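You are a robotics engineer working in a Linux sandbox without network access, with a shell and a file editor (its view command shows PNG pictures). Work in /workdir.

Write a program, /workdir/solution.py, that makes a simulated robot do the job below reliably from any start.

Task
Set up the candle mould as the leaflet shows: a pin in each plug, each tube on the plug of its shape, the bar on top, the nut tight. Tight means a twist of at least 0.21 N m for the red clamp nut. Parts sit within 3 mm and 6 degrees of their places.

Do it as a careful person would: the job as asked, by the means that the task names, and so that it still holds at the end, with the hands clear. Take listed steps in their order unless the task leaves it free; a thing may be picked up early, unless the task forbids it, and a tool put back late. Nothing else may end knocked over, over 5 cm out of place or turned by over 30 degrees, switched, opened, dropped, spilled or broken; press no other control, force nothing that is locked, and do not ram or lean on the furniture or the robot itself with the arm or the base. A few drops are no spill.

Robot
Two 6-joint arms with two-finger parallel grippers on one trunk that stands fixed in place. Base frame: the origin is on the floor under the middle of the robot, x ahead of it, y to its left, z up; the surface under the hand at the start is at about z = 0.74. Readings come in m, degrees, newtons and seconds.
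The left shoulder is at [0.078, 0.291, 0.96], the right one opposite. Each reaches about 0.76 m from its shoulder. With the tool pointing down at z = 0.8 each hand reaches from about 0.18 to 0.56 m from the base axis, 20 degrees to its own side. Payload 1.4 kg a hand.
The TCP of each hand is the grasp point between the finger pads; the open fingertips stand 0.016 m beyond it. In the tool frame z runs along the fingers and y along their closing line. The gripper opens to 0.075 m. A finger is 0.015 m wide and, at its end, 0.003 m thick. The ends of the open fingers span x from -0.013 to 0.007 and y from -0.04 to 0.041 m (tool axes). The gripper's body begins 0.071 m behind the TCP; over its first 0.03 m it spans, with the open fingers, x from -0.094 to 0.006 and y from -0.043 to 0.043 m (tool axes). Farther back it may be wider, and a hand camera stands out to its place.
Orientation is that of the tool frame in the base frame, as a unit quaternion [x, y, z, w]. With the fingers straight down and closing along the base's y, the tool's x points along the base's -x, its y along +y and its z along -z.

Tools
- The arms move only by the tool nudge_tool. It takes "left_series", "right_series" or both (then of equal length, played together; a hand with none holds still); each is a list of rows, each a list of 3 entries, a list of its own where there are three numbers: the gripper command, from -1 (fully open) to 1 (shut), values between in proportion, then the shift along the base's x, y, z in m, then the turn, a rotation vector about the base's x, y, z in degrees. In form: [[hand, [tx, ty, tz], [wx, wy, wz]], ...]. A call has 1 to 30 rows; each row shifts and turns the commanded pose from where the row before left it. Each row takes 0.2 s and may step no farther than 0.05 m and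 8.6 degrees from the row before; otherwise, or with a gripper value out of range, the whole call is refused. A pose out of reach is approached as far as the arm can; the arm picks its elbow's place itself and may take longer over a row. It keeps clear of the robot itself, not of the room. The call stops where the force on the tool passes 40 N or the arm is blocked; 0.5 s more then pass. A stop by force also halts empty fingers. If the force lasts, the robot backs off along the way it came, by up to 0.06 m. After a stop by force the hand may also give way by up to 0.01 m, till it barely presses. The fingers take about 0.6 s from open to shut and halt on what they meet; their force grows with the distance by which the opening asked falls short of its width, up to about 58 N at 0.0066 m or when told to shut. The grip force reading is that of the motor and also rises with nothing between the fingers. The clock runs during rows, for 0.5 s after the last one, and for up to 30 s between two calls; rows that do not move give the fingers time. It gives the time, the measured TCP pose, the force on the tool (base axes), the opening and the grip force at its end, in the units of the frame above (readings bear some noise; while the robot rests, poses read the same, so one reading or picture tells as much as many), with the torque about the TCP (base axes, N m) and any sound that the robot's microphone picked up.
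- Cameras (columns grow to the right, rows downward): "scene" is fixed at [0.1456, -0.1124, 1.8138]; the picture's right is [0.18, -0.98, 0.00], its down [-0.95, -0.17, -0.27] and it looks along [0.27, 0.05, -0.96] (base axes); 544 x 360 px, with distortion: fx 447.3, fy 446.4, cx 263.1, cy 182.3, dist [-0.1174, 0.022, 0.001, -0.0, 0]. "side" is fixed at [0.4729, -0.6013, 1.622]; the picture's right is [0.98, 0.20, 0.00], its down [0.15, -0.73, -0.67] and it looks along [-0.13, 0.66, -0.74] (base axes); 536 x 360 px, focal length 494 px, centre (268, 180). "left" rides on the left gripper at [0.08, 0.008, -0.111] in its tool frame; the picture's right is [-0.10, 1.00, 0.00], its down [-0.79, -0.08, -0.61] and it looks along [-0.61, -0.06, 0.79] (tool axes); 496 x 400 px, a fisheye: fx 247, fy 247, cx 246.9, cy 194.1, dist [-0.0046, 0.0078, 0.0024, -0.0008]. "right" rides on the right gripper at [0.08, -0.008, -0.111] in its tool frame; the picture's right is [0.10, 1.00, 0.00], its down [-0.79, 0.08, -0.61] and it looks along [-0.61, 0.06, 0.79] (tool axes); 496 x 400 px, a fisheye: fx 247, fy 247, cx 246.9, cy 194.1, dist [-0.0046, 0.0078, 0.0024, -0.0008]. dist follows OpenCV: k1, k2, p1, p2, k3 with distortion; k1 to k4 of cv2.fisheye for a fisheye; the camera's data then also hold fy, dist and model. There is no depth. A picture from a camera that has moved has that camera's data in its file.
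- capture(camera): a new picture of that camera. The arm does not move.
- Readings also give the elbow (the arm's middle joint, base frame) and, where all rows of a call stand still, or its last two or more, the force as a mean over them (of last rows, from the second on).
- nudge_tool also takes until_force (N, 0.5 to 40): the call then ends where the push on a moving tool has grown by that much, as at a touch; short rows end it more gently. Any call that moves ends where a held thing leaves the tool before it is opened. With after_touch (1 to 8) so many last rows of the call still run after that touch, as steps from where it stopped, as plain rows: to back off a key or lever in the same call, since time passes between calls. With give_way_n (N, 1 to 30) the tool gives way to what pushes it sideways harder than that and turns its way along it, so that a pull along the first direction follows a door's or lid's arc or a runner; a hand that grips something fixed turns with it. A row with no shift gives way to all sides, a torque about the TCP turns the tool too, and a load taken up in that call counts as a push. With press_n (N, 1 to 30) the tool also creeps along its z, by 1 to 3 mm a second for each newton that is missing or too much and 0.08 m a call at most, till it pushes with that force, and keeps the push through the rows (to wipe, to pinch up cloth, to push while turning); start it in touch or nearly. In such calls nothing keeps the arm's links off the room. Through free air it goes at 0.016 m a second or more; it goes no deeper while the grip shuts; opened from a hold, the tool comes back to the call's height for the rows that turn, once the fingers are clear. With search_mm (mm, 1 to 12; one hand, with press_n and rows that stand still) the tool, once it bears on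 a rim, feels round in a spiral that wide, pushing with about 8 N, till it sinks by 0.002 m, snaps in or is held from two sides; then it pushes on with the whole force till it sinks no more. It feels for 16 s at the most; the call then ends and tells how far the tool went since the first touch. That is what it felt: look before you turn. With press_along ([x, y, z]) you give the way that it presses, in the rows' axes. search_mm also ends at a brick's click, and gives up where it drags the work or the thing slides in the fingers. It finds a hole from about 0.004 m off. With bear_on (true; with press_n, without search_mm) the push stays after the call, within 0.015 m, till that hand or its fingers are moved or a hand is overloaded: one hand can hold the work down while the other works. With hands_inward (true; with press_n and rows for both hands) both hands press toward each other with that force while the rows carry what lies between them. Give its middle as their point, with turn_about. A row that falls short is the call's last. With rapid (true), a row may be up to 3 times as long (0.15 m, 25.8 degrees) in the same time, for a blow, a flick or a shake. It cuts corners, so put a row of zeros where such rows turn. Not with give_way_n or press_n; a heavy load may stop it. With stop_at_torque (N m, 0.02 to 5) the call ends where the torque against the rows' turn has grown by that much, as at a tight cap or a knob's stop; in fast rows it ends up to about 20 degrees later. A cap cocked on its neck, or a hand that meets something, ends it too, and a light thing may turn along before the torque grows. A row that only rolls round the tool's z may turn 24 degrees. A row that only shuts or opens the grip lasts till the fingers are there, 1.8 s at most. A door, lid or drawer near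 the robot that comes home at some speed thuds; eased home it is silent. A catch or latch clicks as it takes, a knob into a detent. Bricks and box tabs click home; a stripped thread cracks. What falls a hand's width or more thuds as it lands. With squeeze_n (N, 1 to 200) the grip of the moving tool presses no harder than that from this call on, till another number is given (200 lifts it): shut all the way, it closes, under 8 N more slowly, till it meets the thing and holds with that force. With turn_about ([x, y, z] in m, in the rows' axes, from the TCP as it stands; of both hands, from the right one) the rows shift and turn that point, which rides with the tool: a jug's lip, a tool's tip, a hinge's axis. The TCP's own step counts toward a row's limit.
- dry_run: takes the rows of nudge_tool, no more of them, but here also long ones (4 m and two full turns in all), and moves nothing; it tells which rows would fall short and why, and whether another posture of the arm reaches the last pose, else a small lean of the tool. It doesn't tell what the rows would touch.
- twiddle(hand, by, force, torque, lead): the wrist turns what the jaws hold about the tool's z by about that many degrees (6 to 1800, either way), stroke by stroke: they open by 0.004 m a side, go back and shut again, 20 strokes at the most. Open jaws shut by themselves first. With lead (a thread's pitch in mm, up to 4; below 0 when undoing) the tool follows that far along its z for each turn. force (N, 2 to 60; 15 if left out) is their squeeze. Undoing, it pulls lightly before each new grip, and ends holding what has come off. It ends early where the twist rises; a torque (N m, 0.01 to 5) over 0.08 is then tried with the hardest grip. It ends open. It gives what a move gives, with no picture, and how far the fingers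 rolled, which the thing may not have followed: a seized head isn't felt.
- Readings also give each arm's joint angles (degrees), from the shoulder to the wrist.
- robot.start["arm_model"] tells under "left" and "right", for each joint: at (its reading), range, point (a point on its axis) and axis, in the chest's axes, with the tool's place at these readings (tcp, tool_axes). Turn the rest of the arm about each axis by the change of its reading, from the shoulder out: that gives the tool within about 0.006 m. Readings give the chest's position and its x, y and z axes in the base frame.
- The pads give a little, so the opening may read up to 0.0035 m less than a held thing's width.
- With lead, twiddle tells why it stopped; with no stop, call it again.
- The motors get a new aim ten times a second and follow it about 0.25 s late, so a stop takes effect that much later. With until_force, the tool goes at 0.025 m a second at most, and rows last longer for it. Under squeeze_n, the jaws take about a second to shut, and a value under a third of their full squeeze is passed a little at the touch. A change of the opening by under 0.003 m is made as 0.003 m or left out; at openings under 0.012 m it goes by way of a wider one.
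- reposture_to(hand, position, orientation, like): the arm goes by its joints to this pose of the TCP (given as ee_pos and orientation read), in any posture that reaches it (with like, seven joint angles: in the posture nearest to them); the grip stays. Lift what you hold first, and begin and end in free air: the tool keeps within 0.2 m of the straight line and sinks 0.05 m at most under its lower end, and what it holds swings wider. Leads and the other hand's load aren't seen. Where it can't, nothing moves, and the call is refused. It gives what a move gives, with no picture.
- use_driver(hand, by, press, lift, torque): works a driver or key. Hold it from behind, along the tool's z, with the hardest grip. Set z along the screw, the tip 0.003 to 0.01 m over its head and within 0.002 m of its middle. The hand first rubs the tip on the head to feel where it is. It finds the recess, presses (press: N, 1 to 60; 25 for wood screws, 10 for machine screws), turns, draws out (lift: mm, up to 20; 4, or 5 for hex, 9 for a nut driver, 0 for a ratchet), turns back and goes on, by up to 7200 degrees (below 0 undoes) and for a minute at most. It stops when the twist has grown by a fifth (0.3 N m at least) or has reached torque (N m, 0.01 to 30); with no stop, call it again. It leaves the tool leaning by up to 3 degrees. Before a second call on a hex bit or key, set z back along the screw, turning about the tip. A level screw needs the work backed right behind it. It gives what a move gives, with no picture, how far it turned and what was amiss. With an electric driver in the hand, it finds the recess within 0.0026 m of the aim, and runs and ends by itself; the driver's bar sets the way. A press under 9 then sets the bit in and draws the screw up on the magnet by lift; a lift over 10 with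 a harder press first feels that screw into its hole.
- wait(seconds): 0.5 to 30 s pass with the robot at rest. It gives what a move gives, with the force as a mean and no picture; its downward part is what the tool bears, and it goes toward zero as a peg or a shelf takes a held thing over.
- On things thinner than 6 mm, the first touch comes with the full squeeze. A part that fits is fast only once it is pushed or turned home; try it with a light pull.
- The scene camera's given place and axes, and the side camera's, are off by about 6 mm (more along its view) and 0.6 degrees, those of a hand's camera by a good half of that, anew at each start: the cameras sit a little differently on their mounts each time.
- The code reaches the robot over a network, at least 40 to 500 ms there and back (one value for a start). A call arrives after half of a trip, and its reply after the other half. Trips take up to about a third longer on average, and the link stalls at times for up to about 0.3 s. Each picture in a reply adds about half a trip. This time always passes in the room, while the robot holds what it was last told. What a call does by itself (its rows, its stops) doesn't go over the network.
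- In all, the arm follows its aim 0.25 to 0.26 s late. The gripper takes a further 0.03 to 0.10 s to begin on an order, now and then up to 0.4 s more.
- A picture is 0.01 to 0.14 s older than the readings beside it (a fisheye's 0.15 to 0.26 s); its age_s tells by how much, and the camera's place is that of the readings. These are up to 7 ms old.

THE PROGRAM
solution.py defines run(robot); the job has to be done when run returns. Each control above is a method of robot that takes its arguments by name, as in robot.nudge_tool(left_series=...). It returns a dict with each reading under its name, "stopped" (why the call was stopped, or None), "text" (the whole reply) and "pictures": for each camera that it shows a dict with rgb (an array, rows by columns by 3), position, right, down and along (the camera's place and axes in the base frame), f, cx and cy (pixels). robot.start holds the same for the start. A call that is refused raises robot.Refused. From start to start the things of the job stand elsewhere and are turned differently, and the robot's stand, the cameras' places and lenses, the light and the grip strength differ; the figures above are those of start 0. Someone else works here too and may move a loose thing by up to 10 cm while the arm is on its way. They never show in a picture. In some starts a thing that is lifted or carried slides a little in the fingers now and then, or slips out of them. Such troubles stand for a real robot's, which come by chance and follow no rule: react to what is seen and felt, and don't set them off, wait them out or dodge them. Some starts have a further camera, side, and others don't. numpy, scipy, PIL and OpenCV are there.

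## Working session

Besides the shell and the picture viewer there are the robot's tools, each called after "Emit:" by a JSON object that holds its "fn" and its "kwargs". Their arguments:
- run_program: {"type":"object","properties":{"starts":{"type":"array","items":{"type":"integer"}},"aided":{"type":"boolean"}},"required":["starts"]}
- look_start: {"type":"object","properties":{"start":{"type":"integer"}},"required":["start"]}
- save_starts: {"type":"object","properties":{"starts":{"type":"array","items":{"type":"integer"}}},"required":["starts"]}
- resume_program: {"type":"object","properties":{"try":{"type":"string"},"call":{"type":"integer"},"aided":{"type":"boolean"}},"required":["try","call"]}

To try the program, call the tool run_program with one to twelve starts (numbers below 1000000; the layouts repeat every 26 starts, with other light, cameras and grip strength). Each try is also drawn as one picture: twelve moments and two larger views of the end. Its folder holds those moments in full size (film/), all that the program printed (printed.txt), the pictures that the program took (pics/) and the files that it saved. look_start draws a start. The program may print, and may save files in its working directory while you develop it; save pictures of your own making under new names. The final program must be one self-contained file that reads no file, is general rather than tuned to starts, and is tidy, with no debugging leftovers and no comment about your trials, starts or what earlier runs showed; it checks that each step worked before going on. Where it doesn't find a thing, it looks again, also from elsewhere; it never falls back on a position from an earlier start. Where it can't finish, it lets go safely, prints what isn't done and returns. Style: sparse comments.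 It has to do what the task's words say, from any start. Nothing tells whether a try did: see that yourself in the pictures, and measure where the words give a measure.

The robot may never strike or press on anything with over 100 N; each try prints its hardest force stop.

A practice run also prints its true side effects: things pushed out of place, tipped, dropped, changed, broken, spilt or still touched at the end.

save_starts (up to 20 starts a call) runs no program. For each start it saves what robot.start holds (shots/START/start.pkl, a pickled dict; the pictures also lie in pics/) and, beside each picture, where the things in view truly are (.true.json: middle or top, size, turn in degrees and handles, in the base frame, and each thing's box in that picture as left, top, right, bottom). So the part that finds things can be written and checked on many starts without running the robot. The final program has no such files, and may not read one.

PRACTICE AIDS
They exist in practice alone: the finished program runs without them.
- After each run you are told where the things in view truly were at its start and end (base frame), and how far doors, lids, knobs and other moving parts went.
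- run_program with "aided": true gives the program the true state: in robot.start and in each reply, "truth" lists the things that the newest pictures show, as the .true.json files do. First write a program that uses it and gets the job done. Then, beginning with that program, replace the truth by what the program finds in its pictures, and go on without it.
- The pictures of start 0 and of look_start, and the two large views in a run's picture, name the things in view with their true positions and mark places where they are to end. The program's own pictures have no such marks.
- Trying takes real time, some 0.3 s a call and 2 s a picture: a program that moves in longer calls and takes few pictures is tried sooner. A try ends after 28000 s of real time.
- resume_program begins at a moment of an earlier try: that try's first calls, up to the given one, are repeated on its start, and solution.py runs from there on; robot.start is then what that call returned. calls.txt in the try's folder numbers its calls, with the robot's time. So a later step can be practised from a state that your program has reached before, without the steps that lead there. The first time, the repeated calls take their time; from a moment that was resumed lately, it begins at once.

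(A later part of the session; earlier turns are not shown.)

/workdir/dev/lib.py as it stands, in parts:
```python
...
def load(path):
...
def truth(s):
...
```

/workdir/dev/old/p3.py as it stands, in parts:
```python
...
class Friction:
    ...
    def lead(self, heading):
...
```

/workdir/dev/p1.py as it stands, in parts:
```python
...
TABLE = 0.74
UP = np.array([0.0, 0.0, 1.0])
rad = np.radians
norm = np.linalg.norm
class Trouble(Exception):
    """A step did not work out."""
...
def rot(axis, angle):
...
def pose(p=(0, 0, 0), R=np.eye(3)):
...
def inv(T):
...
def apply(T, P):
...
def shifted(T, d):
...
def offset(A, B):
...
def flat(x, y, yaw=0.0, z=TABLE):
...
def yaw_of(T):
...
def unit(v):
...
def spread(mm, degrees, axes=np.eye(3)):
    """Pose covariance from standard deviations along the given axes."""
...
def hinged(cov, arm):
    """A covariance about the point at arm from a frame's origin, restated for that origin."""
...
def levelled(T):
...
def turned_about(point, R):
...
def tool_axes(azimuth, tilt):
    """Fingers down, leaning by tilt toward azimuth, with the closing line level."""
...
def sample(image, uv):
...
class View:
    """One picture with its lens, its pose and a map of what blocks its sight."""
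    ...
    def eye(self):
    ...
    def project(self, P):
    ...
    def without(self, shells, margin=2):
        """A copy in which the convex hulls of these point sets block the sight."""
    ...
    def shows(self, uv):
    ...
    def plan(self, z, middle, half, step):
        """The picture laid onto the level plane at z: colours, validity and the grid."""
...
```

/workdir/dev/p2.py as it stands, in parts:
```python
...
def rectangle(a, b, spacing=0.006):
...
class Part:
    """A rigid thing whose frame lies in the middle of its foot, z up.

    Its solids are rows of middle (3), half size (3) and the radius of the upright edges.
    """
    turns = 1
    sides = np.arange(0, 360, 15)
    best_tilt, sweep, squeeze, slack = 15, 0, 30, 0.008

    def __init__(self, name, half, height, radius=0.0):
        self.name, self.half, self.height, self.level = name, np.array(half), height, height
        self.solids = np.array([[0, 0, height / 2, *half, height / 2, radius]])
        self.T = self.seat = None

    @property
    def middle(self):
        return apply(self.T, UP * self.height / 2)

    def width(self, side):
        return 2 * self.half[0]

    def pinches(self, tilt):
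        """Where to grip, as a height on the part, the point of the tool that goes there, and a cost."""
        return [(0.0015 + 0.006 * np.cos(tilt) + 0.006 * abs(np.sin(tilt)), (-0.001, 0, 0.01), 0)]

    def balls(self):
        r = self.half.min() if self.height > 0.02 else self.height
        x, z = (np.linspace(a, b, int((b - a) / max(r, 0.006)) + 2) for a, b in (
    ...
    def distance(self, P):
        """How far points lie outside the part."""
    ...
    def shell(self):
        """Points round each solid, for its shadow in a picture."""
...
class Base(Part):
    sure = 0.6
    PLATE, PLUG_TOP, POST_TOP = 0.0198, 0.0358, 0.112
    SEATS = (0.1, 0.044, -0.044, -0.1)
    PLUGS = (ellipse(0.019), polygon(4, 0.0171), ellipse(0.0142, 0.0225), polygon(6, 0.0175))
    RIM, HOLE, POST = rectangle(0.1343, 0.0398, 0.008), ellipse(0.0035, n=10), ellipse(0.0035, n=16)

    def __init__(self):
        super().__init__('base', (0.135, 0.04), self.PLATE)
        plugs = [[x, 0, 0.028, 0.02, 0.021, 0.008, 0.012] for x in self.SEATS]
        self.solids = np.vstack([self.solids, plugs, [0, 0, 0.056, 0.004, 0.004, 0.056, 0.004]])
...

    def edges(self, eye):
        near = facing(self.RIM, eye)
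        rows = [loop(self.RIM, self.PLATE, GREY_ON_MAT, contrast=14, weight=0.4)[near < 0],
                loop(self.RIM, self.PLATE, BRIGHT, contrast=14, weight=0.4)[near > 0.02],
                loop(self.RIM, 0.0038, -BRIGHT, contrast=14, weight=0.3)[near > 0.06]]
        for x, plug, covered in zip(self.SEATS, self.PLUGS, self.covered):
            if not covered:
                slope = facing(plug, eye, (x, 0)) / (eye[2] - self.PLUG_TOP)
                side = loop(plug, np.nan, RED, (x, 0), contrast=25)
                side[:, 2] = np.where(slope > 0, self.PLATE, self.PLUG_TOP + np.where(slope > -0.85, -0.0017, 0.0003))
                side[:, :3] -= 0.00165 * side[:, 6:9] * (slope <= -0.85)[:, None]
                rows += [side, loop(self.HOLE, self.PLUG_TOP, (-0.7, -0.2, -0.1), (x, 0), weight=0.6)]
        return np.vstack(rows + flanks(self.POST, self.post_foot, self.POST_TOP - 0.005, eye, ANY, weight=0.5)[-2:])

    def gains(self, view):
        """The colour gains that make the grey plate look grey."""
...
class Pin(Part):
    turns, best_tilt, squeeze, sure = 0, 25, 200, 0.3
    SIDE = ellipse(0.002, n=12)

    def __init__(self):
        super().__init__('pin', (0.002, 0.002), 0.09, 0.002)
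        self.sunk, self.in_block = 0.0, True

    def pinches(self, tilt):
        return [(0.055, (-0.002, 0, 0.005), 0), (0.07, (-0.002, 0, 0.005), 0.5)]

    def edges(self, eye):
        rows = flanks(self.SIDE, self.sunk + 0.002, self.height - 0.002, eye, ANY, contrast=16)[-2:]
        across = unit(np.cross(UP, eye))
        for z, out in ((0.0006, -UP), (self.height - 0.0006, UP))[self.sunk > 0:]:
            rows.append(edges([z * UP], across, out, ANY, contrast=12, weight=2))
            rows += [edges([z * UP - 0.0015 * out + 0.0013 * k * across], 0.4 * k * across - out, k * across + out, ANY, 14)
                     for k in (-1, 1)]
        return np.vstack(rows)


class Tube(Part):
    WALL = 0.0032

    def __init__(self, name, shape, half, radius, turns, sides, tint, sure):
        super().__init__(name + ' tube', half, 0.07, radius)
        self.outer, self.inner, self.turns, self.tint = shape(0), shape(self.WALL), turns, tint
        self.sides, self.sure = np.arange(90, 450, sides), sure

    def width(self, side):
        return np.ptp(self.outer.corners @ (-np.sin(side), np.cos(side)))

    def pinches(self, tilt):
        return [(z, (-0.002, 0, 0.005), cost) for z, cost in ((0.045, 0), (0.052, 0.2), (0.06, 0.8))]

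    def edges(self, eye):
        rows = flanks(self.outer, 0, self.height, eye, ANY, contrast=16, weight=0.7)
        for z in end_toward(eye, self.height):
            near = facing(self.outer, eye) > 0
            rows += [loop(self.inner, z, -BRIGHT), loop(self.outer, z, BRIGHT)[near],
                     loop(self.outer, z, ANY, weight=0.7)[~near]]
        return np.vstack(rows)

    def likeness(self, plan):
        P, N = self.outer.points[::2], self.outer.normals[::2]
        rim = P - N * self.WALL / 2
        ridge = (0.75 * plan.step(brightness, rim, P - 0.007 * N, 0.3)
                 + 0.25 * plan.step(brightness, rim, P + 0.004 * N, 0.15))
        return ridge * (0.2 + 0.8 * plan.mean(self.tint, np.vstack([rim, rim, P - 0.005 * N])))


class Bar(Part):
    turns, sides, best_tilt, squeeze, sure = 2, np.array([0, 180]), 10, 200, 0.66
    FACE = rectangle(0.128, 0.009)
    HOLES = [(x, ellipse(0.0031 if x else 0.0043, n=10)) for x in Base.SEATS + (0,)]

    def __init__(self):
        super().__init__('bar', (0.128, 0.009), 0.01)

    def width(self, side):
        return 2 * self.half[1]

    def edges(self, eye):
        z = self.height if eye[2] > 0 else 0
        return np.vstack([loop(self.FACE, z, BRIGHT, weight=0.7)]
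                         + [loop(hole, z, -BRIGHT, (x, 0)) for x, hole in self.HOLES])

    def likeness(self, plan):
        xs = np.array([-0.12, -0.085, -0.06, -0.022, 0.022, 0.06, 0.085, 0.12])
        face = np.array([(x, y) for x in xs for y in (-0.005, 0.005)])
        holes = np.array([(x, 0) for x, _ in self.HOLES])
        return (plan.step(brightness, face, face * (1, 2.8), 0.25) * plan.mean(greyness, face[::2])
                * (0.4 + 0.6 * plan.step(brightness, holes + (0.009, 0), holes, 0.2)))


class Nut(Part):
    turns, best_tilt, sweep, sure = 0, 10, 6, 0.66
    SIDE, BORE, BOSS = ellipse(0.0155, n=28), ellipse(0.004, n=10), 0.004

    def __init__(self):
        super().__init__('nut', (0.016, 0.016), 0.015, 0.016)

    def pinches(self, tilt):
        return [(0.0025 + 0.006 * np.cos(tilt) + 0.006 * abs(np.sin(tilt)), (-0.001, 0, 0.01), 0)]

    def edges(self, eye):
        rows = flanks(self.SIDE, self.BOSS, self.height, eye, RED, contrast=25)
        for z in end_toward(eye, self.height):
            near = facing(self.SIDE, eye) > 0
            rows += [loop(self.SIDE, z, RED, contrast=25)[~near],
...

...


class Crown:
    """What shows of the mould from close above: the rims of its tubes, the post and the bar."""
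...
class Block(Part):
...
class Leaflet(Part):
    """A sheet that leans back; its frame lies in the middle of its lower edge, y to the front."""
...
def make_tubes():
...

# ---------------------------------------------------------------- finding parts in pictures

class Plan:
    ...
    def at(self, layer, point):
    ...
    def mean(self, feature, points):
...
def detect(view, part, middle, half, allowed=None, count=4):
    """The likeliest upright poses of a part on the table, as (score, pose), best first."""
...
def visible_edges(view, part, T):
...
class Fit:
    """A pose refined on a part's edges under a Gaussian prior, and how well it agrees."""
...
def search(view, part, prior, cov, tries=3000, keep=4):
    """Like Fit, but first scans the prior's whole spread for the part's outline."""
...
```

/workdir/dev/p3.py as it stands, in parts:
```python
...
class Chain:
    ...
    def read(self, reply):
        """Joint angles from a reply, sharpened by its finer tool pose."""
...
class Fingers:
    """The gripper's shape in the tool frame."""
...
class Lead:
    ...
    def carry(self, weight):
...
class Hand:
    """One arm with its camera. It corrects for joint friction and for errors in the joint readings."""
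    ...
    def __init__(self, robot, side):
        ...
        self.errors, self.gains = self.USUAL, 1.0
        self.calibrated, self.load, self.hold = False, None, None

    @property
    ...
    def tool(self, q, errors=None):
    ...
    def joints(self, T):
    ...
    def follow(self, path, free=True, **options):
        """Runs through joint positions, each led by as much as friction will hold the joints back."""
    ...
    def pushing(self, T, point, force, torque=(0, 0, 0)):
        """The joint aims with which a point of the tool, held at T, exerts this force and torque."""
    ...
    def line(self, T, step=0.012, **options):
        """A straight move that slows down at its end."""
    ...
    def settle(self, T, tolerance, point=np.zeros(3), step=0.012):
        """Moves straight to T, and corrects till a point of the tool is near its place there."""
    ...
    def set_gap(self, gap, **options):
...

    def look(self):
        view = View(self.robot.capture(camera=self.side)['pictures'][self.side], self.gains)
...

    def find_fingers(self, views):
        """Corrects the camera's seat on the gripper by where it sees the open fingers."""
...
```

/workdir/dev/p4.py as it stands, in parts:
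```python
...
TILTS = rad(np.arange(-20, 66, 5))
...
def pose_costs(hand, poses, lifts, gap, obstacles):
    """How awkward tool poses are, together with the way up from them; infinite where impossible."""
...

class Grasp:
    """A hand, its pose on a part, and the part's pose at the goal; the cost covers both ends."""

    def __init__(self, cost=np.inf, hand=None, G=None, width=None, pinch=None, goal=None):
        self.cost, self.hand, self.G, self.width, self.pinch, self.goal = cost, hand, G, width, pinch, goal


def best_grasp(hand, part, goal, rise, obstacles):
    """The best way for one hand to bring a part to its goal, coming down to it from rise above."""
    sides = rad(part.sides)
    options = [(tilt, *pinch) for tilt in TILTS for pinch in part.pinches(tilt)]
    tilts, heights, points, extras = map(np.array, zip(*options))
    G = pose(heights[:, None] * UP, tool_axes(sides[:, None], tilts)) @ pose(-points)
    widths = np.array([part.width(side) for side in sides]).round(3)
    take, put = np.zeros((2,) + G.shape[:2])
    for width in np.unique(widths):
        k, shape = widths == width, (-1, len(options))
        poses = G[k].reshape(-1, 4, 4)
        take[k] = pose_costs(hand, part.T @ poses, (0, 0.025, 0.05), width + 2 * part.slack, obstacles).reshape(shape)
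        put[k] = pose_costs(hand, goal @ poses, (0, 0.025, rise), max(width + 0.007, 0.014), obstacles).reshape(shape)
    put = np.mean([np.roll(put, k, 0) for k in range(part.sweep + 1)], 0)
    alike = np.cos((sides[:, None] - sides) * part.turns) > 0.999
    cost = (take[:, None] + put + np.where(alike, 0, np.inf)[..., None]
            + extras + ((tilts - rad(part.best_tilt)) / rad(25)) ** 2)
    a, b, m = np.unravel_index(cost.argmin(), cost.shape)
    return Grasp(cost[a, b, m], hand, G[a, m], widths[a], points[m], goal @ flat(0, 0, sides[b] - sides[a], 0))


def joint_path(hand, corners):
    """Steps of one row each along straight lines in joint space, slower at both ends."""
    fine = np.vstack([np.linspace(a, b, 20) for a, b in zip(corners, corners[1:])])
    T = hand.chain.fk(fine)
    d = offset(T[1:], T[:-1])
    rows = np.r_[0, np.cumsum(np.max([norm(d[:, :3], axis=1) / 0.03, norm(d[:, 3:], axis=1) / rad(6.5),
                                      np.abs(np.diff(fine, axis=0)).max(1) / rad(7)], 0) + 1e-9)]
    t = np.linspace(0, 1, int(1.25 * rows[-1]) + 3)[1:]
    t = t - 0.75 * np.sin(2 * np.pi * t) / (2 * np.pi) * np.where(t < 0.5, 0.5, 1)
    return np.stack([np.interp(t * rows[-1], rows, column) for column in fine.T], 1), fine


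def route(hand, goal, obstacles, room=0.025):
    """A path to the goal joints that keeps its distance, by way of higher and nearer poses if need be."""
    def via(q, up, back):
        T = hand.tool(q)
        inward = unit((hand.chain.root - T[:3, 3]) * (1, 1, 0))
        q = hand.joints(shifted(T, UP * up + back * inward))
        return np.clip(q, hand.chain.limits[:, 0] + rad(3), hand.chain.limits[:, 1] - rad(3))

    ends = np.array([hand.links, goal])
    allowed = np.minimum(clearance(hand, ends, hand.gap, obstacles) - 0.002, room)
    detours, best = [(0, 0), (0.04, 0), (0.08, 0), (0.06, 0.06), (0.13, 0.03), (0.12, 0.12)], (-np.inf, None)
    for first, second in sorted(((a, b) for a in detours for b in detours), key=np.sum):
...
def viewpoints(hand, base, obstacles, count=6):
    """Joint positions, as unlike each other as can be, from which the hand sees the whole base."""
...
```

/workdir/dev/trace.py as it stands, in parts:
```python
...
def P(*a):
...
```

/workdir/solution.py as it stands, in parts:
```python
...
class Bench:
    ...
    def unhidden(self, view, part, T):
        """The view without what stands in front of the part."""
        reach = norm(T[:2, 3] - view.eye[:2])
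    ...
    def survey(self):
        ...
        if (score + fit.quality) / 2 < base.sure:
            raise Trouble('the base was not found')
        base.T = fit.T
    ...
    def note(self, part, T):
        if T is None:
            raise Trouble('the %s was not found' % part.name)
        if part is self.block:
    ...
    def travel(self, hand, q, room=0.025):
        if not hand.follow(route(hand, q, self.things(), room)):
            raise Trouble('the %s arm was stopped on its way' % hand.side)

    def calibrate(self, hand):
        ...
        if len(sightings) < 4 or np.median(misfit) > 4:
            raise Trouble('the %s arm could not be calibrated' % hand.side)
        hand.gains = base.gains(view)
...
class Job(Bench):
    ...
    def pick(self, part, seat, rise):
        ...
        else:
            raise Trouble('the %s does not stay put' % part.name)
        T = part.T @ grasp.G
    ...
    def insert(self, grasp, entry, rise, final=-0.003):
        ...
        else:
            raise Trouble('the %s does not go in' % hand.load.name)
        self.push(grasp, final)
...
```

View /tmp/a.png

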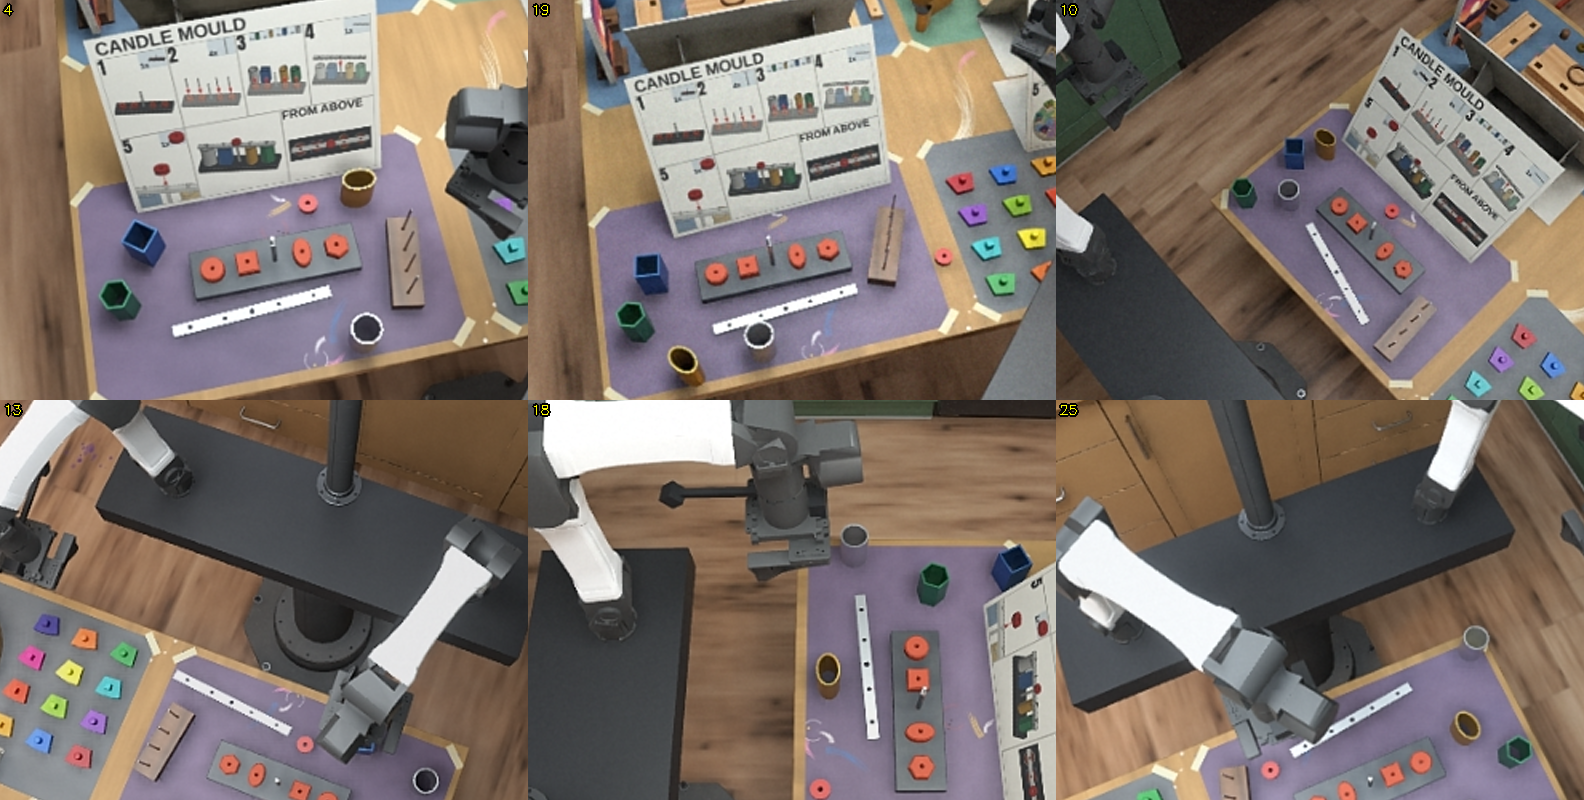

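```bash
cd /workdir/dev; cp p2.py p3.py p4.py p5.py trace.py old/ ; python3 - <<'E'
s=open('p2.py').read()
def rep(a,b):
    global s
    assert s.count(a)==1,(a,s.count(a)); s=s.replace(a,b)
rep('''    Its solids are rows of middle (3), half size (3) and the radius of the upright edges.
    """
    turns = 1
    sides = np.arange(0, 360, 15)
    best_tilt, sweep, squeeze, slack = 15, 0, 30, 0.008
''','''    Its solids are rows of middle (3), half size (3) and the radius of the upright edges. It looks
    alike turns times in a full turn (0: always). It belongs at place in the mould's frame, and
    is brought down to it from rise above; from entry above on, it has to fit.
    """
    turns = 1
    sides = np.arange(0, 360, 15)
    best_tilt, sweep, squeeze, weight, in_block = 15, 0, 30, 0.0, False
    rise, entry, peek = 0.046, 0.016, 0.0
''')
rep("        self.T = self.seat = None\n","        self.T = self.place = self.seat = None\n")
rep('''    def width(self, side):
        return 2 * self.half[0]
''','''    def at(self, T):
        twin = copy.copy(self)
        twin.T = T
        return twin

    def width(self, side):
        return 2 * self.half[1]
''')
rep('''    def width(self, side):
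        return 2 * self.half[1]

    def edges(self, eye):
        z = self.height if eye''','''    def edges(self, eye):
        z = self.height if eye''')
rep("turns, best_tilt, squeeze, sure = 0, 25, 200, 0.3","turns, best_tilt, squeeze, weight, sure = 0, 25, 200, 0.15, 0.3")
rep("    WALL = 0.0032\n","    weight, rise = 1.15, 0.105\n    WALL = 0.0032\n")
rep("turns, sides, best_tilt, squeeze, sure = 2, np.array([0, 180]), 10, 200, 0.66","turns, sides, best_tilt, squeeze, weight, sure = 2, np.array([0, 180]), -5, 200, 1.45, 0.66\n    entry, peek = 0.022, 0.023")
rep("turns, best_tilt, sweep, sure = 0, 10, 6, 0.66","turns, best_tilt, sweep, weight, sure = 0, 10, 6, 0.4, 0.66\n    rise, entry = 0.04, 0.012\n    PITCH, THREAD_START = 0.00125, 0.0075")
rep("PLATE, PLUG_TOP, POST_TOP = 0.0198, 0.0358, 0.112","PLATE, PLUG_TOP, POST_TOP, HOLE_DEPTH = 0.0198, 0.0358, 0.112, 0.016")
open('p2.py','w').write(s)

s=open('p3.py').read()
rep('''        self.calibrated, self.load, self.hold = False, None, None
''','''        self.calibrated, self.load, self.hold = False, None, None
''')
rep('''    @property
    def links(self):''','''    @property
    def twist(self):
        return self.reply[self.side + '_wrist_torque'][2]

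    @property
    def links(self):''')
rep('''    def look(self):''','''    def carry(self, part, hold=None):
        self.load, self.hold = part, hold
        self.lead.carry(part.weight if part else 0.0)

    def look(self):''')
open('p3.py','w').write(s)

s=open('p4.py').read()
a=s.index('class Grasp:'); b=s.index('def joint_path')
s=s[:a]+'''class Grasp:
    """A hand, its pose G on a part, and the part's pose at the goal; the cost covers both ends."""

    def __init__(self, cost, hand, G, width, pinch, goal):
        self.cost, self.hand, self.G, self.width, self.pinch, self.goal = cost, hand, G, width, pinch, goal
        self.hold = inv(G)


def open_gap(width):
    return np.minimum(width + 0.016, Fingers.OPEN)


def parting_gap(width):
    return np.maximum(width + 0.007, 0.014)


def best_grasp(hand, part, goal, obstacles, rough=False):
    """The best way for one hand to bring a part to its goal.

    In a rough move a tube may be taken from any side, and may end turned in any way.
    """
    askew = rough and isinstance(part, Tube)
    sides, turns = (rad(Part.sides), 0) if askew else (rad(part.sides), part.turns)
    rise, sweep = (0.04, 0) if rough else (part.rise, part.sweep)
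    options = [(tilt, *pinch) for tilt in TILTS for pinch in part.pinches(tilt)]
    tilts, heights, points, extras = map(np.array, zip(*options))
    G = pose(heights[:, None] * UP, tool_axes(sides[:, None], tilts)) @ pose(-points)
    widths = np.array([part.width(side) for side in sides]).round(3)
    take, put = np.zeros((2,) + G.shape[:2])
    for width in np.unique(widths):
        k, shape = widths == width, (-1, len(options))
        poses = G[k].reshape(-1, 4, 4)
        take[k] = pose_costs(hand, part.T @ poses, (0, 0.025, 0.05), open_gap(width), obstacles).reshape(shape)
        put[k] = pose_costs(hand, goal @ poses, (0, 0.025, rise), parting_gap(width), obstacles).reshape(shape)
    take += 60 * askew * (widths - widths.min())[:, None]
    put = np.mean([np.roll(put, k, 0) for k in range(sweep + 1)], 0)
    alike = np.cos((sides[:, None] - sides) * turns) > 0.999
    cost = (take[:, None] + put + np.where(alike, 0, np.inf)[..., None]
            + extras + ((tilts - rad(part.best_tilt)) / rad(30)) ** 2)
    a, b, m = np.unravel_index(cost.argmin(), cost.shape)
    return Grasp(cost[a, b, m], hand, G[a, m], widths[a], points[m], goal @ flat(0, 0, sides[b] - sides[a], 0))


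'''+s[b:]
rep('''    def via(q, up, back):
        T = hand.tool(q)
''','''    def via(q, up, back):
        T, (P, radii) = hand.tool(q), hand.balls(q, hand.gap)
        up += far * max(0, TABLE + 0.11 - (P[:, 2] - radii).min())
''')
rep('''    ends = np.array([hand.links, goal])
''','''    ends = np.array([hand.links, goal])
    far = norm(np.diff(hand.tool(ends)[:, :2, 3], axis=0)) > 0.05
''')
rep('''"""A path to the goal joints that keeps its distance, by way of higher and nearer poses if need be."""''',
 '''"""A path to the goal joints that passes over all loose parts, and higher or nearer if need be."""''')
open('p4.py','w').write(s)
E
cat > p5.py <<'E'


# ---------------------------------------------------------------- the map of the kit

class Bench:
    """Where the parts are, and the pictures that tell it."""

    def __init__(self, robot):
        self.robot, self.hands = robot, [Hand(robot, side) for side in ('left', 'right')]
        self.base, self.leaflet, self.block, self.bar, self.nut = Base(), Leaflet(), Block(), Bar(), Nut()
        self.pins, self.tubes = [Pin() for _ in range(4)], make_tubes()
        self.parts = [self.base, self.leaflet, self.block, self.bar, self.nut] + self.pins + self.tubes
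        self.scene_gains, self.scene_fix = 1.0, np.eye(4)
        for tube, x in zip(self.tubes, Base.SEATS):
            tube.place = pose((x, 0, Base.PLATE))
        self.bar.place = pose(UP * (Base.PLATE + self.tubes[0].height))
        self.nut.place = shifted(self.bar.place, UP * self.bar.height)

    def things(self, *excepted):
        excepted += tuple(hand.load for hand in self.hands)
        return [part for part in self.parts if part.T is not None and part not in excepted]

    def loose(self):
        return [part for part in self.things(self.base, self.leaflet) if part.seat is None and not part.in_block]

    def scene(self):
        view = View(self.robot.capture(camera='scene')['pictures']['scene'], self.scene_gains)
        view.T = self.scene_fix @ view.T
        return view.without(shell for hand in self.hands for shell in hand.shell())

    def loads(self):
        return [shell for hand in self.hands if hand.load for shell in hand.load.at(hand.T @ hand.hold).shell()]

    def unhidden(self, view, part, T):
        """The view without what stands in front of the part."""
        reach = norm(T[:2, 3] - view.eye[:2])
        shells = [shell for thing in self.things(part, self.leaflet, self.base, self.block) for shell in thing.shell()
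                  if norm(thing.T[:2, 3] - view.eye[:2]) < reach or (part is self.base and thing.seat is not None)]
        return view.without(shells + self.loads())

    def open_table(self, P):
        x, y, _ = np.moveaxis(apply(inv(self.base.T), P), -1, 0)
        on_leaflet = apply(inv(levelled(self.leaflet.T)), P)
        return (((np.abs(x) > 0.14) | (np.abs(y) > 0.045))
                & ((np.abs(on_leaflet[..., 0]) > 0.22) | (on_leaflet[..., 1] > 0)))

    def locate(self, view, part, middle, radius):
        """Notes the part's pose on the table, if the view shows it within radius of middle."""
        best = part.sure, None
        for score, T in detect(view, part, middle, radius, self.open_table, 3):
            if score > 0.3:
                fit = search(self.unhidden(view, part, T), part, T, spread((3, 3, 1), (0.3, 0.3, 4)), 600, 2)
                best = max(best, ((score + fit.quality) / 2, fit.T), key=lambda option: option[0])
        if best[1] is not None:
            self.note(part, best[1])
        return best[1] is not None

    def track(self, view, part):
        """Updates a loose part's pose. True if it was seen, False if it is missing, None if it is hidden."""
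        T = levelled(part.T)
        own = self.unhidden(view, part, T)
        if len(visible_edges(own, part, T)) < 0.55 * len(part.edges(apply(inv(T), view.eye))):
            return None
        fit = search(own, part, T, spread((3, 3, 1), (0.3, 0.3, 4)), 600, 2)
        if fit.quality < 0.5:
            return self.locate(view, part, T[:2, 3], 0.13)
        self.note(part, fit.T)
        return True

    def note(self, part, T):
        """Takes the pose T, or the one that looks the same and is nearest to the pose known so far."""
        if part.T is not None:
            turn, alike = yaw_of(inv(T) @ part.T), part.turns / (2 * np.pi)
            T = T @ flat(0, 0, np.round(turn * alike) / alike if alike else turn, 0)
        part.T = T
        for other in self.parts:
            if part is self.base and other.seat is not None:
                other.T = T @ other.seat
            elif part is self.block and other.in_block:
                other.T = T @ pose((Block.HOLES[self.pins.index(other)], 0, Block.HOLE_FLOOR))

    def survey(self):
        view, base = self.scene(), self.base
        score, T = detect(view, base, (0.5, 0.0), 0.3, count=1)[0]
        fit = max((search(view, base, T @ flat(0, 0, yaw, 0), spread((3, 3, 6), (0.3, 0.3, 1.5)))
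                   for yaw in (0, np.pi)), key=lambda fit: fit.support)
        if (score + fit.quality) / 2 < base.sure:
            raise Trouble('the base was not found')
        base.T = fit.T
        self.scene_gains, self.scene_fix = base.gains(view), levelled(fit.T) @ inv(fit.T)
        base.T = levelled(fit.T)
        view = self.scene()
        usual = base.T @ pose((0, -0.135, 0.005), rot(0, Leaflet.LEAN))
        fit = search(view, self.leaflet, usual, spread((20, 15, 1), (1, 0.2, 5), base.T[:3, :3]), 6000)
        self.leaflet.T = fit.T if fit.quality > 0.45 else usual
        for part in self.tubes + [self.block, self.bar, self.nut]:
            self.locate(view, part, base.T[:2, 3], 0.42)

    def see_base(self, view):
        low, T = self.unhidden(view, self.base, self.base.T), levelled(self.base.T)
        cov = spread((2, 2, 0.8), (0.25, 0.25, 0.7))
        fit = Fit(low, self.base, T, cov)
        if fit.quality < 0.5 and fit.support > 25:
            fit = search(low, self.base, T, spread((6, 6, 0.8), (0.25, 0.25, 2.5)))
        if fit.quality > 0.35:
            T, cov = fit.T, fit.cov + spread(0.2, 0.05)
        if any(tube.seat is not None for tube in self.tubes):
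            fit = Fit(view.without(self.loads()), Crown(self.parts), T, cov)
            T = fit.T if fit.quality > 0.35 else T
        self.note(self.base, T)

    def see_load(self, view, grasp):
        """Finds the load in the fingers: near to where it was gripped, or wherever it has slid."""
        hand, part, T = grasp.hand, grasp.hand.load, grasp.hand.T

        def fitted(prior, mm, degrees, *effort):
            cov = hinged(spread(mm, degrees, T[:3, :3]), apply(T, grasp.pinch) - prior[:3, 3])
            return search(view, part, prior, cov, *effort)

        fit = fitted(T @ grasp.hold, (1.2, 0.5, 1.2), (0.6, 1.5, 0.6), 800, 2)
        if fit.quality < 0.6 or fit.surprise > 12:
            wide = fitted(T @ grasp.hold, (8, 0.5, 8), (0.6, 10, 0.6), 5000, 4)
            if wide.support > 1.15 * fit.support and wide.quality > 0.45:
                fit, grasp.hold = wide, inv(T) @ wide.T
        hand.hold = inv(T) @ fit.T if fit.quality > 0.3 else grasp.hold

    def free_spots(self, part, obstacles):
        """Bare places on the mat for a part, those with most room for the hand first."""
        yaws = rad(np.arange(0, 180, 15 if part is self.bar else 180))
        grid = np.meshgrid(np.arange(-0.26, 0.27, 0.02), np.arange(0.07, 0.3, 0.02), yaws)
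        mat, cover = levelled(self.leaflet.T), part.balls()
        spots = mat @ flat(*(a.ravel() for a in grid), 0)
        rim = apply(spots, rectangle(*(part.half + 0.008), 0.015).points @ np.eye(2, 3))
        view = self.scene().without(part.shell())
        uv = view.project(rim)
        tint = unit(sample(view.image, uv))
        bare = (norm(tint - np.median(tint, (0, 1)), axis=-1) < 0.08) | ~view.shows(uv)
        x, y, _ = np.moveaxis(apply(inv(mat), rim), -1, 0)
        room = np.min([(thing.distance(apply(spots, cover[:, :3])) - cover[:, 3]).min(1)
                       for thing in self.things(part)], 0)
        free = (bare.mean(1) > 0.75) & (np.abs(x).max(1) < 0.29) & (y.max(1) < 0.31) & (room > 0.015)
        middles = spots[:, :3, 3] + 0.02 * UP
        hand_room = np.min([thing.distance(middles) for thing in obstacles + self.things(part)], 0)
        reach = np.min([norm((middles - hand.chain.root)[:, :2], axis=1) for hand in self.hands], 0)
        merit = np.minimum(hand_room, 0.1) + np.minimum(room, 0.03) - 0.5 * np.abs(reach - 0.38)
        chosen = []
        for T in spots[free][np.argsort(-merit[free])]:
            if all(norm(offset(T, other) * (1, 1, 1, 0, 0, 0.1)) > 0.045 for other in chosen) and len(chosen) < 8:
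                chosen.append(T)
        return chosen


# ---------------------------------------------------------------- moving parts about

class Cell(Bench):
    """The two hands at the bench. One works at a time, while the other is parked."""
    AWKWARD = 8

    def __init__(self, robot):
        super().__init__(robot)
        self.active, self.grasp = None, None

    def park(self, hand):
        out = np.sign(hand.chain.root[1])
        self.travel(hand, hand.joints(pose((0.23, 0.5 * out, 1.07), tool_axes(rad(50) * out, rad(25)))))
        self.active = None

    def engage(self, hand):
        if self.active not in (None, hand):
            self.park(self.active)
        self.active = hand

    def travel(self, hand, q, room=0.025):
        if not hand.follow(route(hand, q, self.things(), room)):
            raise Trouble('the %s arm was stopped on its way' % hand.side)

    def calibrate(self, hand):
        self.engage(hand)
        hand.set_gap(Fingers.OPEN)
        base, views, sightings = self.base, [], []
        for q in viewpoints(hand, base, self.things()):
            self.travel(hand, q, 0.04)
            views.append((hand.look(), hand.links))
        hand.find_fingers([view for view, _ in views])
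        for view, q in views:
            view.T = hand.tool(q) @ hand.mount
            T = detect(view, base, base.T[:2, 3], 0.05, count=1)[0][1]
            T = T @ flat(0, 0, np.pi * (np.cos(yaw_of(T) - yaw_of(base.T)) < 0), 0)
            fit = search(view, base, T, spread(3, 1.5) if len(sightings) > 1 else spread(6, 3))
            fit = Fit(view, base, fit.T, spread(10, 5))
            if fit.quality > 0.45:
                sightings.append((q, view.T, fit))
                misfit = hand.calibrate(sightings, base.T)
        if len(sightings) < 4 or np.median(misfit) > 4:
            raise Trouble('the %s arm could not be calibrated' % hand.side)
        hand.gains, hand.calibrated = base.gains(view), True

    def find(self, part):
        """Looks for a part whose place is not known: from above, then with each hand."""
        self.engage(None)
        middle = self.base.T[:2, 3]
        if self.locate(self.scene(), part, middle, 0.42):
            return
        for hand in self.hands:
            for q in viewpoints(hand, self.base, self.things()):
                self.engage(hand)
                self.travel(hand, q, 0.04)
                if self.locate(hand.look(), part, middle, 0.36):
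                    return
        raise Trouble('the %s was not found' % part.name)

    def choose(self, part, goal, obstacles, rough=False):
        grasps = [best_grasp(hand, part, goal, obstacles, rough) for hand in self.hands]
        return min(grasps, key=lambda grasp: grasp.cost + 0.6 * (grasp.hand is not self.active))

    def sight(self, hand, part):
        """Looks at a part that is about to be picked up, and at its neighbours. Tells whether all stayed."""
        view, target, stayed = hand.look(), self.block if part.in_block else part, True
        for thing in self.loose():
            if thing is target or norm(thing.middle - part.middle) < 0.22:
                before, seen = thing.T, self.track(view, thing)
                change = offset(thing.T, before)
                stayed &= norm(change[:3]) < 0.012 and abs(change[5]) < rad(10)
                if thing is target and not (seen or self.locate(view, thing, thing.T[:2, 3], 0.13)):
                    thing.T = None
                    raise Trouble('the %s is not where it was' % thing.name)
        if part.in_block:
            part.sunk = self.block.height - Block.HOLE_FLOOR
            part.T = search(view, part, part.T, hinged(spread(0.7, (1.2, 1.2, 0.1)), 0.009 * UP), 800, 2).T
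        return stayed

    def approach(self, part, goal, rough):
        """Brings an open hand to just above a part, and follows the part if it is moved meanwhile."""
        for _ in range(4):
            grasp = self.choose(part, goal, self.things(part), rough)
            if grasp.cost == np.inf:
                raise Trouble('there is no grasp for the %s' % part.name)
            hand, clear = grasp.hand, part.height - apply(grasp.G, UP * Fingers.TIP)[2] + 0.012
            self.engage(hand)
            hand.set_gap(open_gap(grasp.width))
            self.travel(hand, hand.joints(shifted(part.T @ grasp.G, UP * max(clear + 0.015, 0.05))))
            if self.sight(hand, part):
                hand.settle(shifted(part.T @ grasp.G, UP * clear), 0.004)
                if self.sight(hand, part):
                    hand.settle(shifted(part.T @ grasp.G, UP * clear), 0.002, grasp.pinch)
                    return grasp
        raise Trouble('the %s does not stay put' % part.name)

    def pick(self, part, goal, rough=False):
        grasp = self.approach(part, goal, rough)
        hand, T = grasp.hand, part.T @ grasp.G
        hand.settle(T, 0.0012, grasp.pinch, 0.008)
        miss = apply(inv(hand.T) @ T, grasp.pinch) - grasp.pinch
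        if norm(miss) > 0.006:
            raise Trouble('the fingers did not get down to the %s' % part.name)
        hand.set_gap(0, squeeze_n=part.squeeze)
        if not self.grips(hand, part) or hand.gap > grasp.width + 0.004:
            hand.set_gap(open_gap(grasp.width))
            raise Trouble('the fingers missed the %s' % part.name)
        grasp.hold, grasp.goal = pose(miss * (1, 0, 1)) @ grasp.hold, inv(self.base.T) @ grasp.goal
        self.grasp, part.in_block, part.sunk = grasp, False, 0.0
        hand.carry(part, grasp.hold)
        hand.line(shifted(hand.T, 0.03 * part.T[:3, 2]), 0.006, free=False)
        hand.line(shifted(hand.T, 0.02 * UP))
        self.check(grasp, base=False)
        return grasp

    @staticmethod
    def grips(hand, part):
        return hand.gap > max(2 * part.half.min() - 0.006, 0.0008)

    def check(self, grasp, base=True):
        hand = grasp.hand
        if not self.grips(hand, hand.load):
            raise Trouble('the %s slipped out of the fingers' % hand.load.name)
        view = hand.look()
        self.see_load(view, grasp)
        if base:
            self.see_base(view)

    def over(self, grasp, height, aside=(0, 0), yaw=0.0):
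        """The tool's pose that holds its load at a height above the goal."""
        return self.base.T @ shifted(grasp.goal, (*aside, height)) @ flat(0, 0, yaw, 0) @ inv(grasp.hand.hold)

    def height(self, grasp):
        return (inv(self.base.T) @ grasp.hand.T @ grasp.hand.hold)[2, 3] - grasp.goal[2, 3]

    def aim(self, grasp, height, tolerance, aside=(0, 0)):
        grasp.hand.settle(self.over(grasp, height, aside), tolerance, grasp.hand.hold[:3, 3], 0.008)

    def push(self, grasp, height, aside=(0, 0)):
        """Lowers the load toward a height; the soft arm presses lightly on whatever is in the way."""
        grasp.hand.line(self.over(grasp, height, aside), 0.003, free=False)
        return self.height(grasp)

    def release(self, grasp):
        hand, part = grasp.hand, grasp.hand.load
        part.T, self.grasp = hand.T @ hand.hold, None
        hand.carry(None)
        hand.follow([hand.links], free=False)
        hand.set_gap(parting_gap(grasp.width))
        hand.line(shifted(hand.T, UP * max(0.05, part.middle[2] + part.height / 2 + 0.04 - hand.T[2, 3])), 0.008)

    def put_down(self, grasp):
        hand, part = grasp.hand, grasp.hand.load
        self.travel(hand, hand.joints(self.over(grasp, 0.04)))
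        self.check(grasp, base=False)
        self.aim(grasp, 0.008, 0.003)
        self.push(grasp, -0.006)
        self.release(grasp)
        part.T = levelled(part.T)
        self.track(hand.look(), part)

    def move_aside(self, part, obstacles, cost):
        """Moves a part to a spot from which it can be set in place at less than this cost."""
        self.engage(None)
        plans = []
        for spot in self.free_spots(part, obstacles):
            onward = self.choose(part.at(spot), self.base.T @ part.place, obstacles).cost
            if onward < min(cost - 2, self.AWKWARD) and len(plans) < 4:
                plans.append((onward + self.choose(part, spot, self.things(part), True).cost, spot))
        total, spot = min(plans, key=lambda plan: plan[0], default=(np.inf, None))
        if total < np.inf and total < 2 * cost:
            self.put_down(self.pick(part, spot, True))


# ---------------------------------------------------------------- the job

class Job(Cell):
    PECKS = 1e-3 * np.array([(0, 0), (0, 0), (1.5, 0), (-1.5, 0), (0, 1.5), (0, -1.5), (0, 0)])
    PIN_LEAN, BAR_YAW, STROKE = rad(3), rad(2.7), rad(15) * Nut.sweep
    TIGHT = 0.42

    def prepare(self):
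        for hand in self.hands:
            self.park(hand)
        self.survey()
        for hand in self.hands:
            if not hand.calibrated:
                self.calibrate(hand)
        for part in self.tubes + [self.block, self.bar, self.nut]:
            if part.T is None:
                self.find(part)
        pins = sorted(self.pins, key=lambda pin: pin.T[0, 3])
        for pin, x in zip(pins, sorted(Base.SEATS, key=lambda x: -x * self.base.T[0, 0])):
            pin.place = pose((x, 0, Base.PLUG_TOP - Base.HOLE_DEPTH))
        self.order = pins + [self.tubes[k] for k in (1, 2, 0, 3)] + [self.bar, self.nut]

    def in_the_way(self, part):
        """What will stand round a part when its turn comes."""
        before = self.order[:self.order.index(part)]
        return [other.at(self.base.T @ other.place) for other in before] + self.things(part, *before)

    def review(self):
        """Follows things that were moved, and moves parts aside that would be hard to get at in their turn."""
        view = self.scene()
        for part in self.loose():
            self.track(view, part)
        for part in self.loose():
            if part.place is not None:
                obstacles = self.in_the_way(part)
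                cost = self.choose(part, self.base.T @ part.place, obstacles).cost
                if cost > self.AWKWARD:
                    self.move_aside(part, obstacles, cost)

    def fetch(self, part):
        if self.grasp is None:
            source = self.block if part.in_block else part
            if source.T is None:
                self.find(source)
            self.review()
            self.pick(part, self.base.T @ part.place)
        return self.grasp

    def turn(self, grasp, height, angles, force=(0, 0, 0), aside=(0, 0), **options):
        """Turns the load through these angles about its axis, under a force in the mould's axes."""
        hand, force = grasp.hand, self.base.T[:3, :3] @ force
        path = [hand.pushing(self.over(grasp, height, aside, yaw), hand.hold[:3, 3], force) for yaw in angles]
        return hand.follow(path + path[-1:], free=False, **options)

    def wiggle(self, grasp, sideways):
        hand = grasp.hand
        x, y, height = (inv(self.base.T) @ hand.T @ hand.hold)[:3, 3] - grasp.goal[:3, 3]
        self.turn(grasp, height, rad(4) * np.sin(np.linspace(0, 4 * np.pi, 27)[1:]), (sideways, 0, -3), (x, y))
        return self.height(grasp)

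    def offer(self, grasp, aside):
        """Looks from close above, then lowers the load till it is in or bears on a rim. Gives its height."""
        part = grasp.hand.load
        self.aim(grasp, part.entry + 0.01, 0.003)
        if part.peek:
            self.aim(grasp, part.entry + 0.009, 0.003, (0, part.peek))
        self.check(grasp, load=not isinstance(part, Pin))
        self.aim(grasp, part.entry + 0.004, 0.001, aside)
        return self.push(grasp, part.entry - 0.009, aside)

    def bring(self, grasp):
        hand, part = grasp.hand, grasp.hand.load
        self.travel(hand, hand.joints(self.over(grasp, part.rise, (0, part.peek))))
        self.check(grasp)

    def insert(self, grasp, wiggles):
        part = grasp.hand.load
        through = part.entry - 0.005 - 0.002 * (part is self.bar)
        for aside in self.PECKS:
            if self.offer(grasp, aside) < through or any(self.wiggle(grasp, force) < through for force in wiggles):
                return
        raise Trouble('the %s does not go in' % part.name)

    def press_home(self, grasp):
        for _ in range(3):
            self.push(grasp, max(self.height(grasp) - 0.012, -0.005))
            if self.height(grasp) < 0.0015:
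                return
        raise Trouble('the %s does not go home' % grasp.hand.load.name)

    def leave(self, grasp):
        """Lets go of a part in its place, and makes sure that it is there."""
        hand, part = grasp.hand, grasp.hand.load
        self.release(grasp)
        part.seat = grasp.goal
        if part in self.tubes:
            self.base.covered[self.tubes.index(part)] = True
        self.note(self.base, self.base.T)
        view = hand.look()
        self.see_base(view)
        part.sunk = Base.HOLE_DEPTH
        fit = search(view, part, part.T, spread(1.5, 1.5), 800, 2)

    def set_pin(self, pin):
        grasp = self.fetch(pin)
        self.bring(grasp)
        self.insert(grasp, ())
        self.push(grasp, 0.002)
        # The pins have play. Leaning all one way round the post, they meet the holes of a slightly turned bar.
        lean = rot(0, -np.sign(pin.place[0, 3]) * self.PIN_LEAN)
        grasp.goal = turned_about(apply(pin.place, UP * Base.HOLE_DEPTH / 2), lean) @ grasp.goal
        self.press_home(grasp)
        self.leave(grasp)

    def set_tube(self, tube):
        grasp = self.fetch(tube)
        self.bring(grasp)
        self.insert(grasp, (0,))
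        self.press_home(grasp)
        self.leave(grasp)

    def set_bar(self, bar):
        grasp = self.fetch(bar)
        straight = grasp.goal
        grasp.goal = flat(0, 0, self.BAR_YAW, 0) @ straight
        try:
            self.bring(grasp)
            self.insert(grasp, (2.5, -2.5, 3.5, -3.5))
        finally:
            grasp.goal = straight
        self.push(grasp, 0.006)
        self.press_home(grasp)
        self.leave(grasp)

    def start_nut(self, nut):
        grasp = self.fetch(nut)
        hand, stroke = grasp.hand, np.linspace(0, -self.STROKE, 14)
        self.bring(grasp)
        for aside in self.PECKS:
            height = self.offer(grasp, aside)
            if height < 0.0105:
                self.turn(grasp, height, stroke, (0, 0, -3))
                self.turn(grasp, self.height(grasp), stroke[-1:], (0, 0, 3))
                if self.height(grasp) < height + 0.003:
                    self.turn(grasp, self.height(grasp), stroke[-1:])
                    nut.seat = shifted(grasp.goal, UP * Nut.THREAD_START)
                    return
            hand.line(shifted(hand.T, 0.012 * UP))
        raise Trouble('the nut does not take the thread')

    def tighten(self, nut):
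        grasp = self.grasp
        hand, stroke = grasp.hand, np.linspace(0, -self.STROKE, 14)
        hand.carry(None, pose((0, 0, 0.0025 / max(-grasp.G[2, 2], 0.5))) @ inv(grasp.G))
        hand.hold = inv(shifted(grasp.G, 0.0025 * UP))
        height, idle, snug = Nut.THREAD_START, [], False
        for _ in range(40):
            height = max(height - Nut.PITCH * self.STROKE / (2 * np.pi), 0)
            hand.set_gap(parting_gap(grasp.width))
            self.turn(grasp, height, stroke[::-1])
            hand.set_gap(0, squeeze_n=30 if snug else 10)
            if not self.grips(hand, nut):
                raise Trouble('the fingers missed the nut')
            if not snug:
                snug = not self.turn(grasp, height, stroke, stop_at_torque=0.2) or hand.twist > 0.25
                idle += [hand.twist] * (not snug)
                hand.look()
                continue
            for angle in np.arange(0, -self.STROKE, -rad(5)):
                self.turn(grasp, height, (angle - rad(2.5), angle - rad(5)))
                hand.look()
                if hand.twist - np.median(idle) > self.TIGHT:
                    hand.load = nut
                    self.leave(grasp)
                    return
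            snug = False
        raise Trouble('the nut does not get tight')

    def recover(self):
        hand = self.active
        if hand is None:
            return
        if hand.load is not None:
            hand.set_gap(0)
            if not self.grips(hand, hand.load):
                raise RuntimeError('dropped')
        hand.line(shifted(hand.T, UP * max(0.03, TABLE + 0.2 - hand.T[2, 3])), 0.008, free=False)

    def steps(self):
        yield self.prepare,
        for part in self.order[:4]:
            yield self.set_pin, part
        for part in self.order[4:8]:
            yield self.set_tube, part
        yield self.set_bar, self.bar
        yield self.start_nut, self.nut
        yield self.tighten, self.nut
        yield self.engage, None
E
python3 - <<'E'
s=open('/workdir/dev/p5.py').read()
s=s.replace('''    def check(self, grasp, base=True):''','''    def check(self, grasp, load=True, base=True):''').replace('''        self.see_load(view, grasp)
        if base:''','''        if load:
            self.see_load(view, grasp)
        if base:''').replace('''        hand.carry(None, pose((0, 0, 0.0025 / max(-grasp.G[2, 2], 0.5))) @ inv(grasp.G))
        hand.hold = inv(shifted(grasp.G, 0.0025 * UP))
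''','''        hand.carry(None, inv(shifted(grasp.G, 0.0025 * UP)))
''')
open('/workdir/dev/p5.py','w').write(s)
E
cat > t5.py <<'E'
"""offline: survey + look-ahead staging on all layouts (start pictures, arms in view)"""
from lib import *
from multiprocessing import Pool
cv2.setNumThreads(1)
class R:
    def capture(s,camera): return s.start
def one(s):
    r=R(); r.start=pickle.load(open(f'../shots/{s}/start.pkl','rb')); j=Job(r); t0=time.time(); th=truth(s)
    try: j.survey()
    except Trouble as e: return f'{s} {e}'
    out=f'{s:2d} '
    for t in th:
        for p in j.tubes+[j.bar,j.nut]:
            if p.name.split()[0] in t['name']:
                if p.T is None or norm(p.T[:2,3]-t['centre'][:2])>.03: out+=' miss:'+p.name[:3]+('?' if p.T is None else '!'); p.T=flat(*t['centre'][:2],rad(t['yaw']))
    if any(p.T is None for p in j.parts): return out+' incomplete'
    j.park=lambda h:None; j.calibrate=lambda h:None; j.survey=lambda:None; j.prepare()
    def pick(part,spot,rough):
        nonlocal out
        g=j.choose(part,spot,j.things(part),True); part.T=g.goal
        out+=' [stage %s %.1f tilt %.0f w%.0f -> %s]'%(part.name[:3],g.cost,np.degrees(np.arccos(-g.G[2,2])),g.width*1e3,(inv(j.base.T)@spot)[:2,3].round(2))
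    j.pick=pick; j.put_down=lambda g:None; j.track=lambda *a:True
    for k,part in enumerate(j.order):
        if k in (0,4,5,6,7,8,9): j.review()
        g=j.choose(part,j.base.T@part.place,j.things(part)); j.active=g.hand
        out+=' %s%s%.1f/%.0f'%(part.name[:2],g.hand.side[0].upper(),g.cost,np.degrees(np.arccos(-g.G[2,2]))); part.seat=part.place; part.in_block=False; part.T=j.base.T@part.place
    return out+' %.0fs'%(time.time()-t0)
with Pool(2) as p:
    for r in p.imap(one,[int(a) for a in sys.argv[1:]] or range(26)): print(r,flush=True)
E
time python3 t5.py 4 19 10 13 18 25 15 3
```

```text
 4  [stage bar 3.6 tilt 10 w18 -> [0.   0.12]] [stage nut 2.6 tilt 30 w32 -> [-0.24 -0.06]] piL1.6/40 piL1.6/40 piL1.4/35 piL1.3/35 sqLinf/20 ovR2.9/35 roL6.4/55 heL4.8/50 baR7.5/40 nuL6.5/40 17s
19  piL2.1/45 piL1.9/40 piL1.8/45 piR1.1/30 sqLinf/20 ovL3.1/40 roL6.3/55 heL4.4/50 baR4.5/35 nuR5.2/40 17s
10  [stage nut 3.1 tilt 35 w32 -> [0.14 0.14]] [stage ova 2.0 tilt 25 w46 -> [0.08 0.14]] piR1.6/40 piR1.6/35 piR1.3/35 piR1.1/30 sqL3.0/35 ovR3.1/40 roL2.0/30 heR3.6/50 baR5.6/35 nuR4.5/35 20s
13  miss:squ? piR1.3/35 piR1.6/40 piR2.3/50 piR2.9/55 sqL2.3/30 ovL7.5/45 roL2.0/30 heL3.3/35 baL4.6/30 nuL3.7/25 13s
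18  [stage squ 5.3 tilt 50 w59 -> [0.17 0.15]] piL1.2/35 piL1.4/35 piL1.6/40 piL1.8/45 sqL2.4/15 ovL2.1/20 roL2.0/15 heL2.5/25 baL3.4/10 nuL3.3/15 16s
25  piR1.4/35 piR1.5/35 piR1.3/35 piR1.0/25 sqL4.2/35 ovL3.1/40 roL1.6/20 heL3.3/35 baL3.6/20 nuL3.6/30 14s
15  miss:rou? miss:hex? miss:nut? piR1.1/30 piR1.3/35 piR1.7/35 piR1.7/40 sqL1.9/20 ovL3.6/30 roL1.6/20 heL2.7/30 baL3.1/15 nuL3.9/35 14s
 3  miss:hex? piR1.2/35 piR1.3/35 piR1.7/35 piR1.7/40 sqL4.4/35 ovR5.7/40 roL2.0/30 heR2.8/45 baR4.1/20 nuR4.4/30 13s
real	1m4.022s
user	2m2.512s
sys	0m1.282s
```

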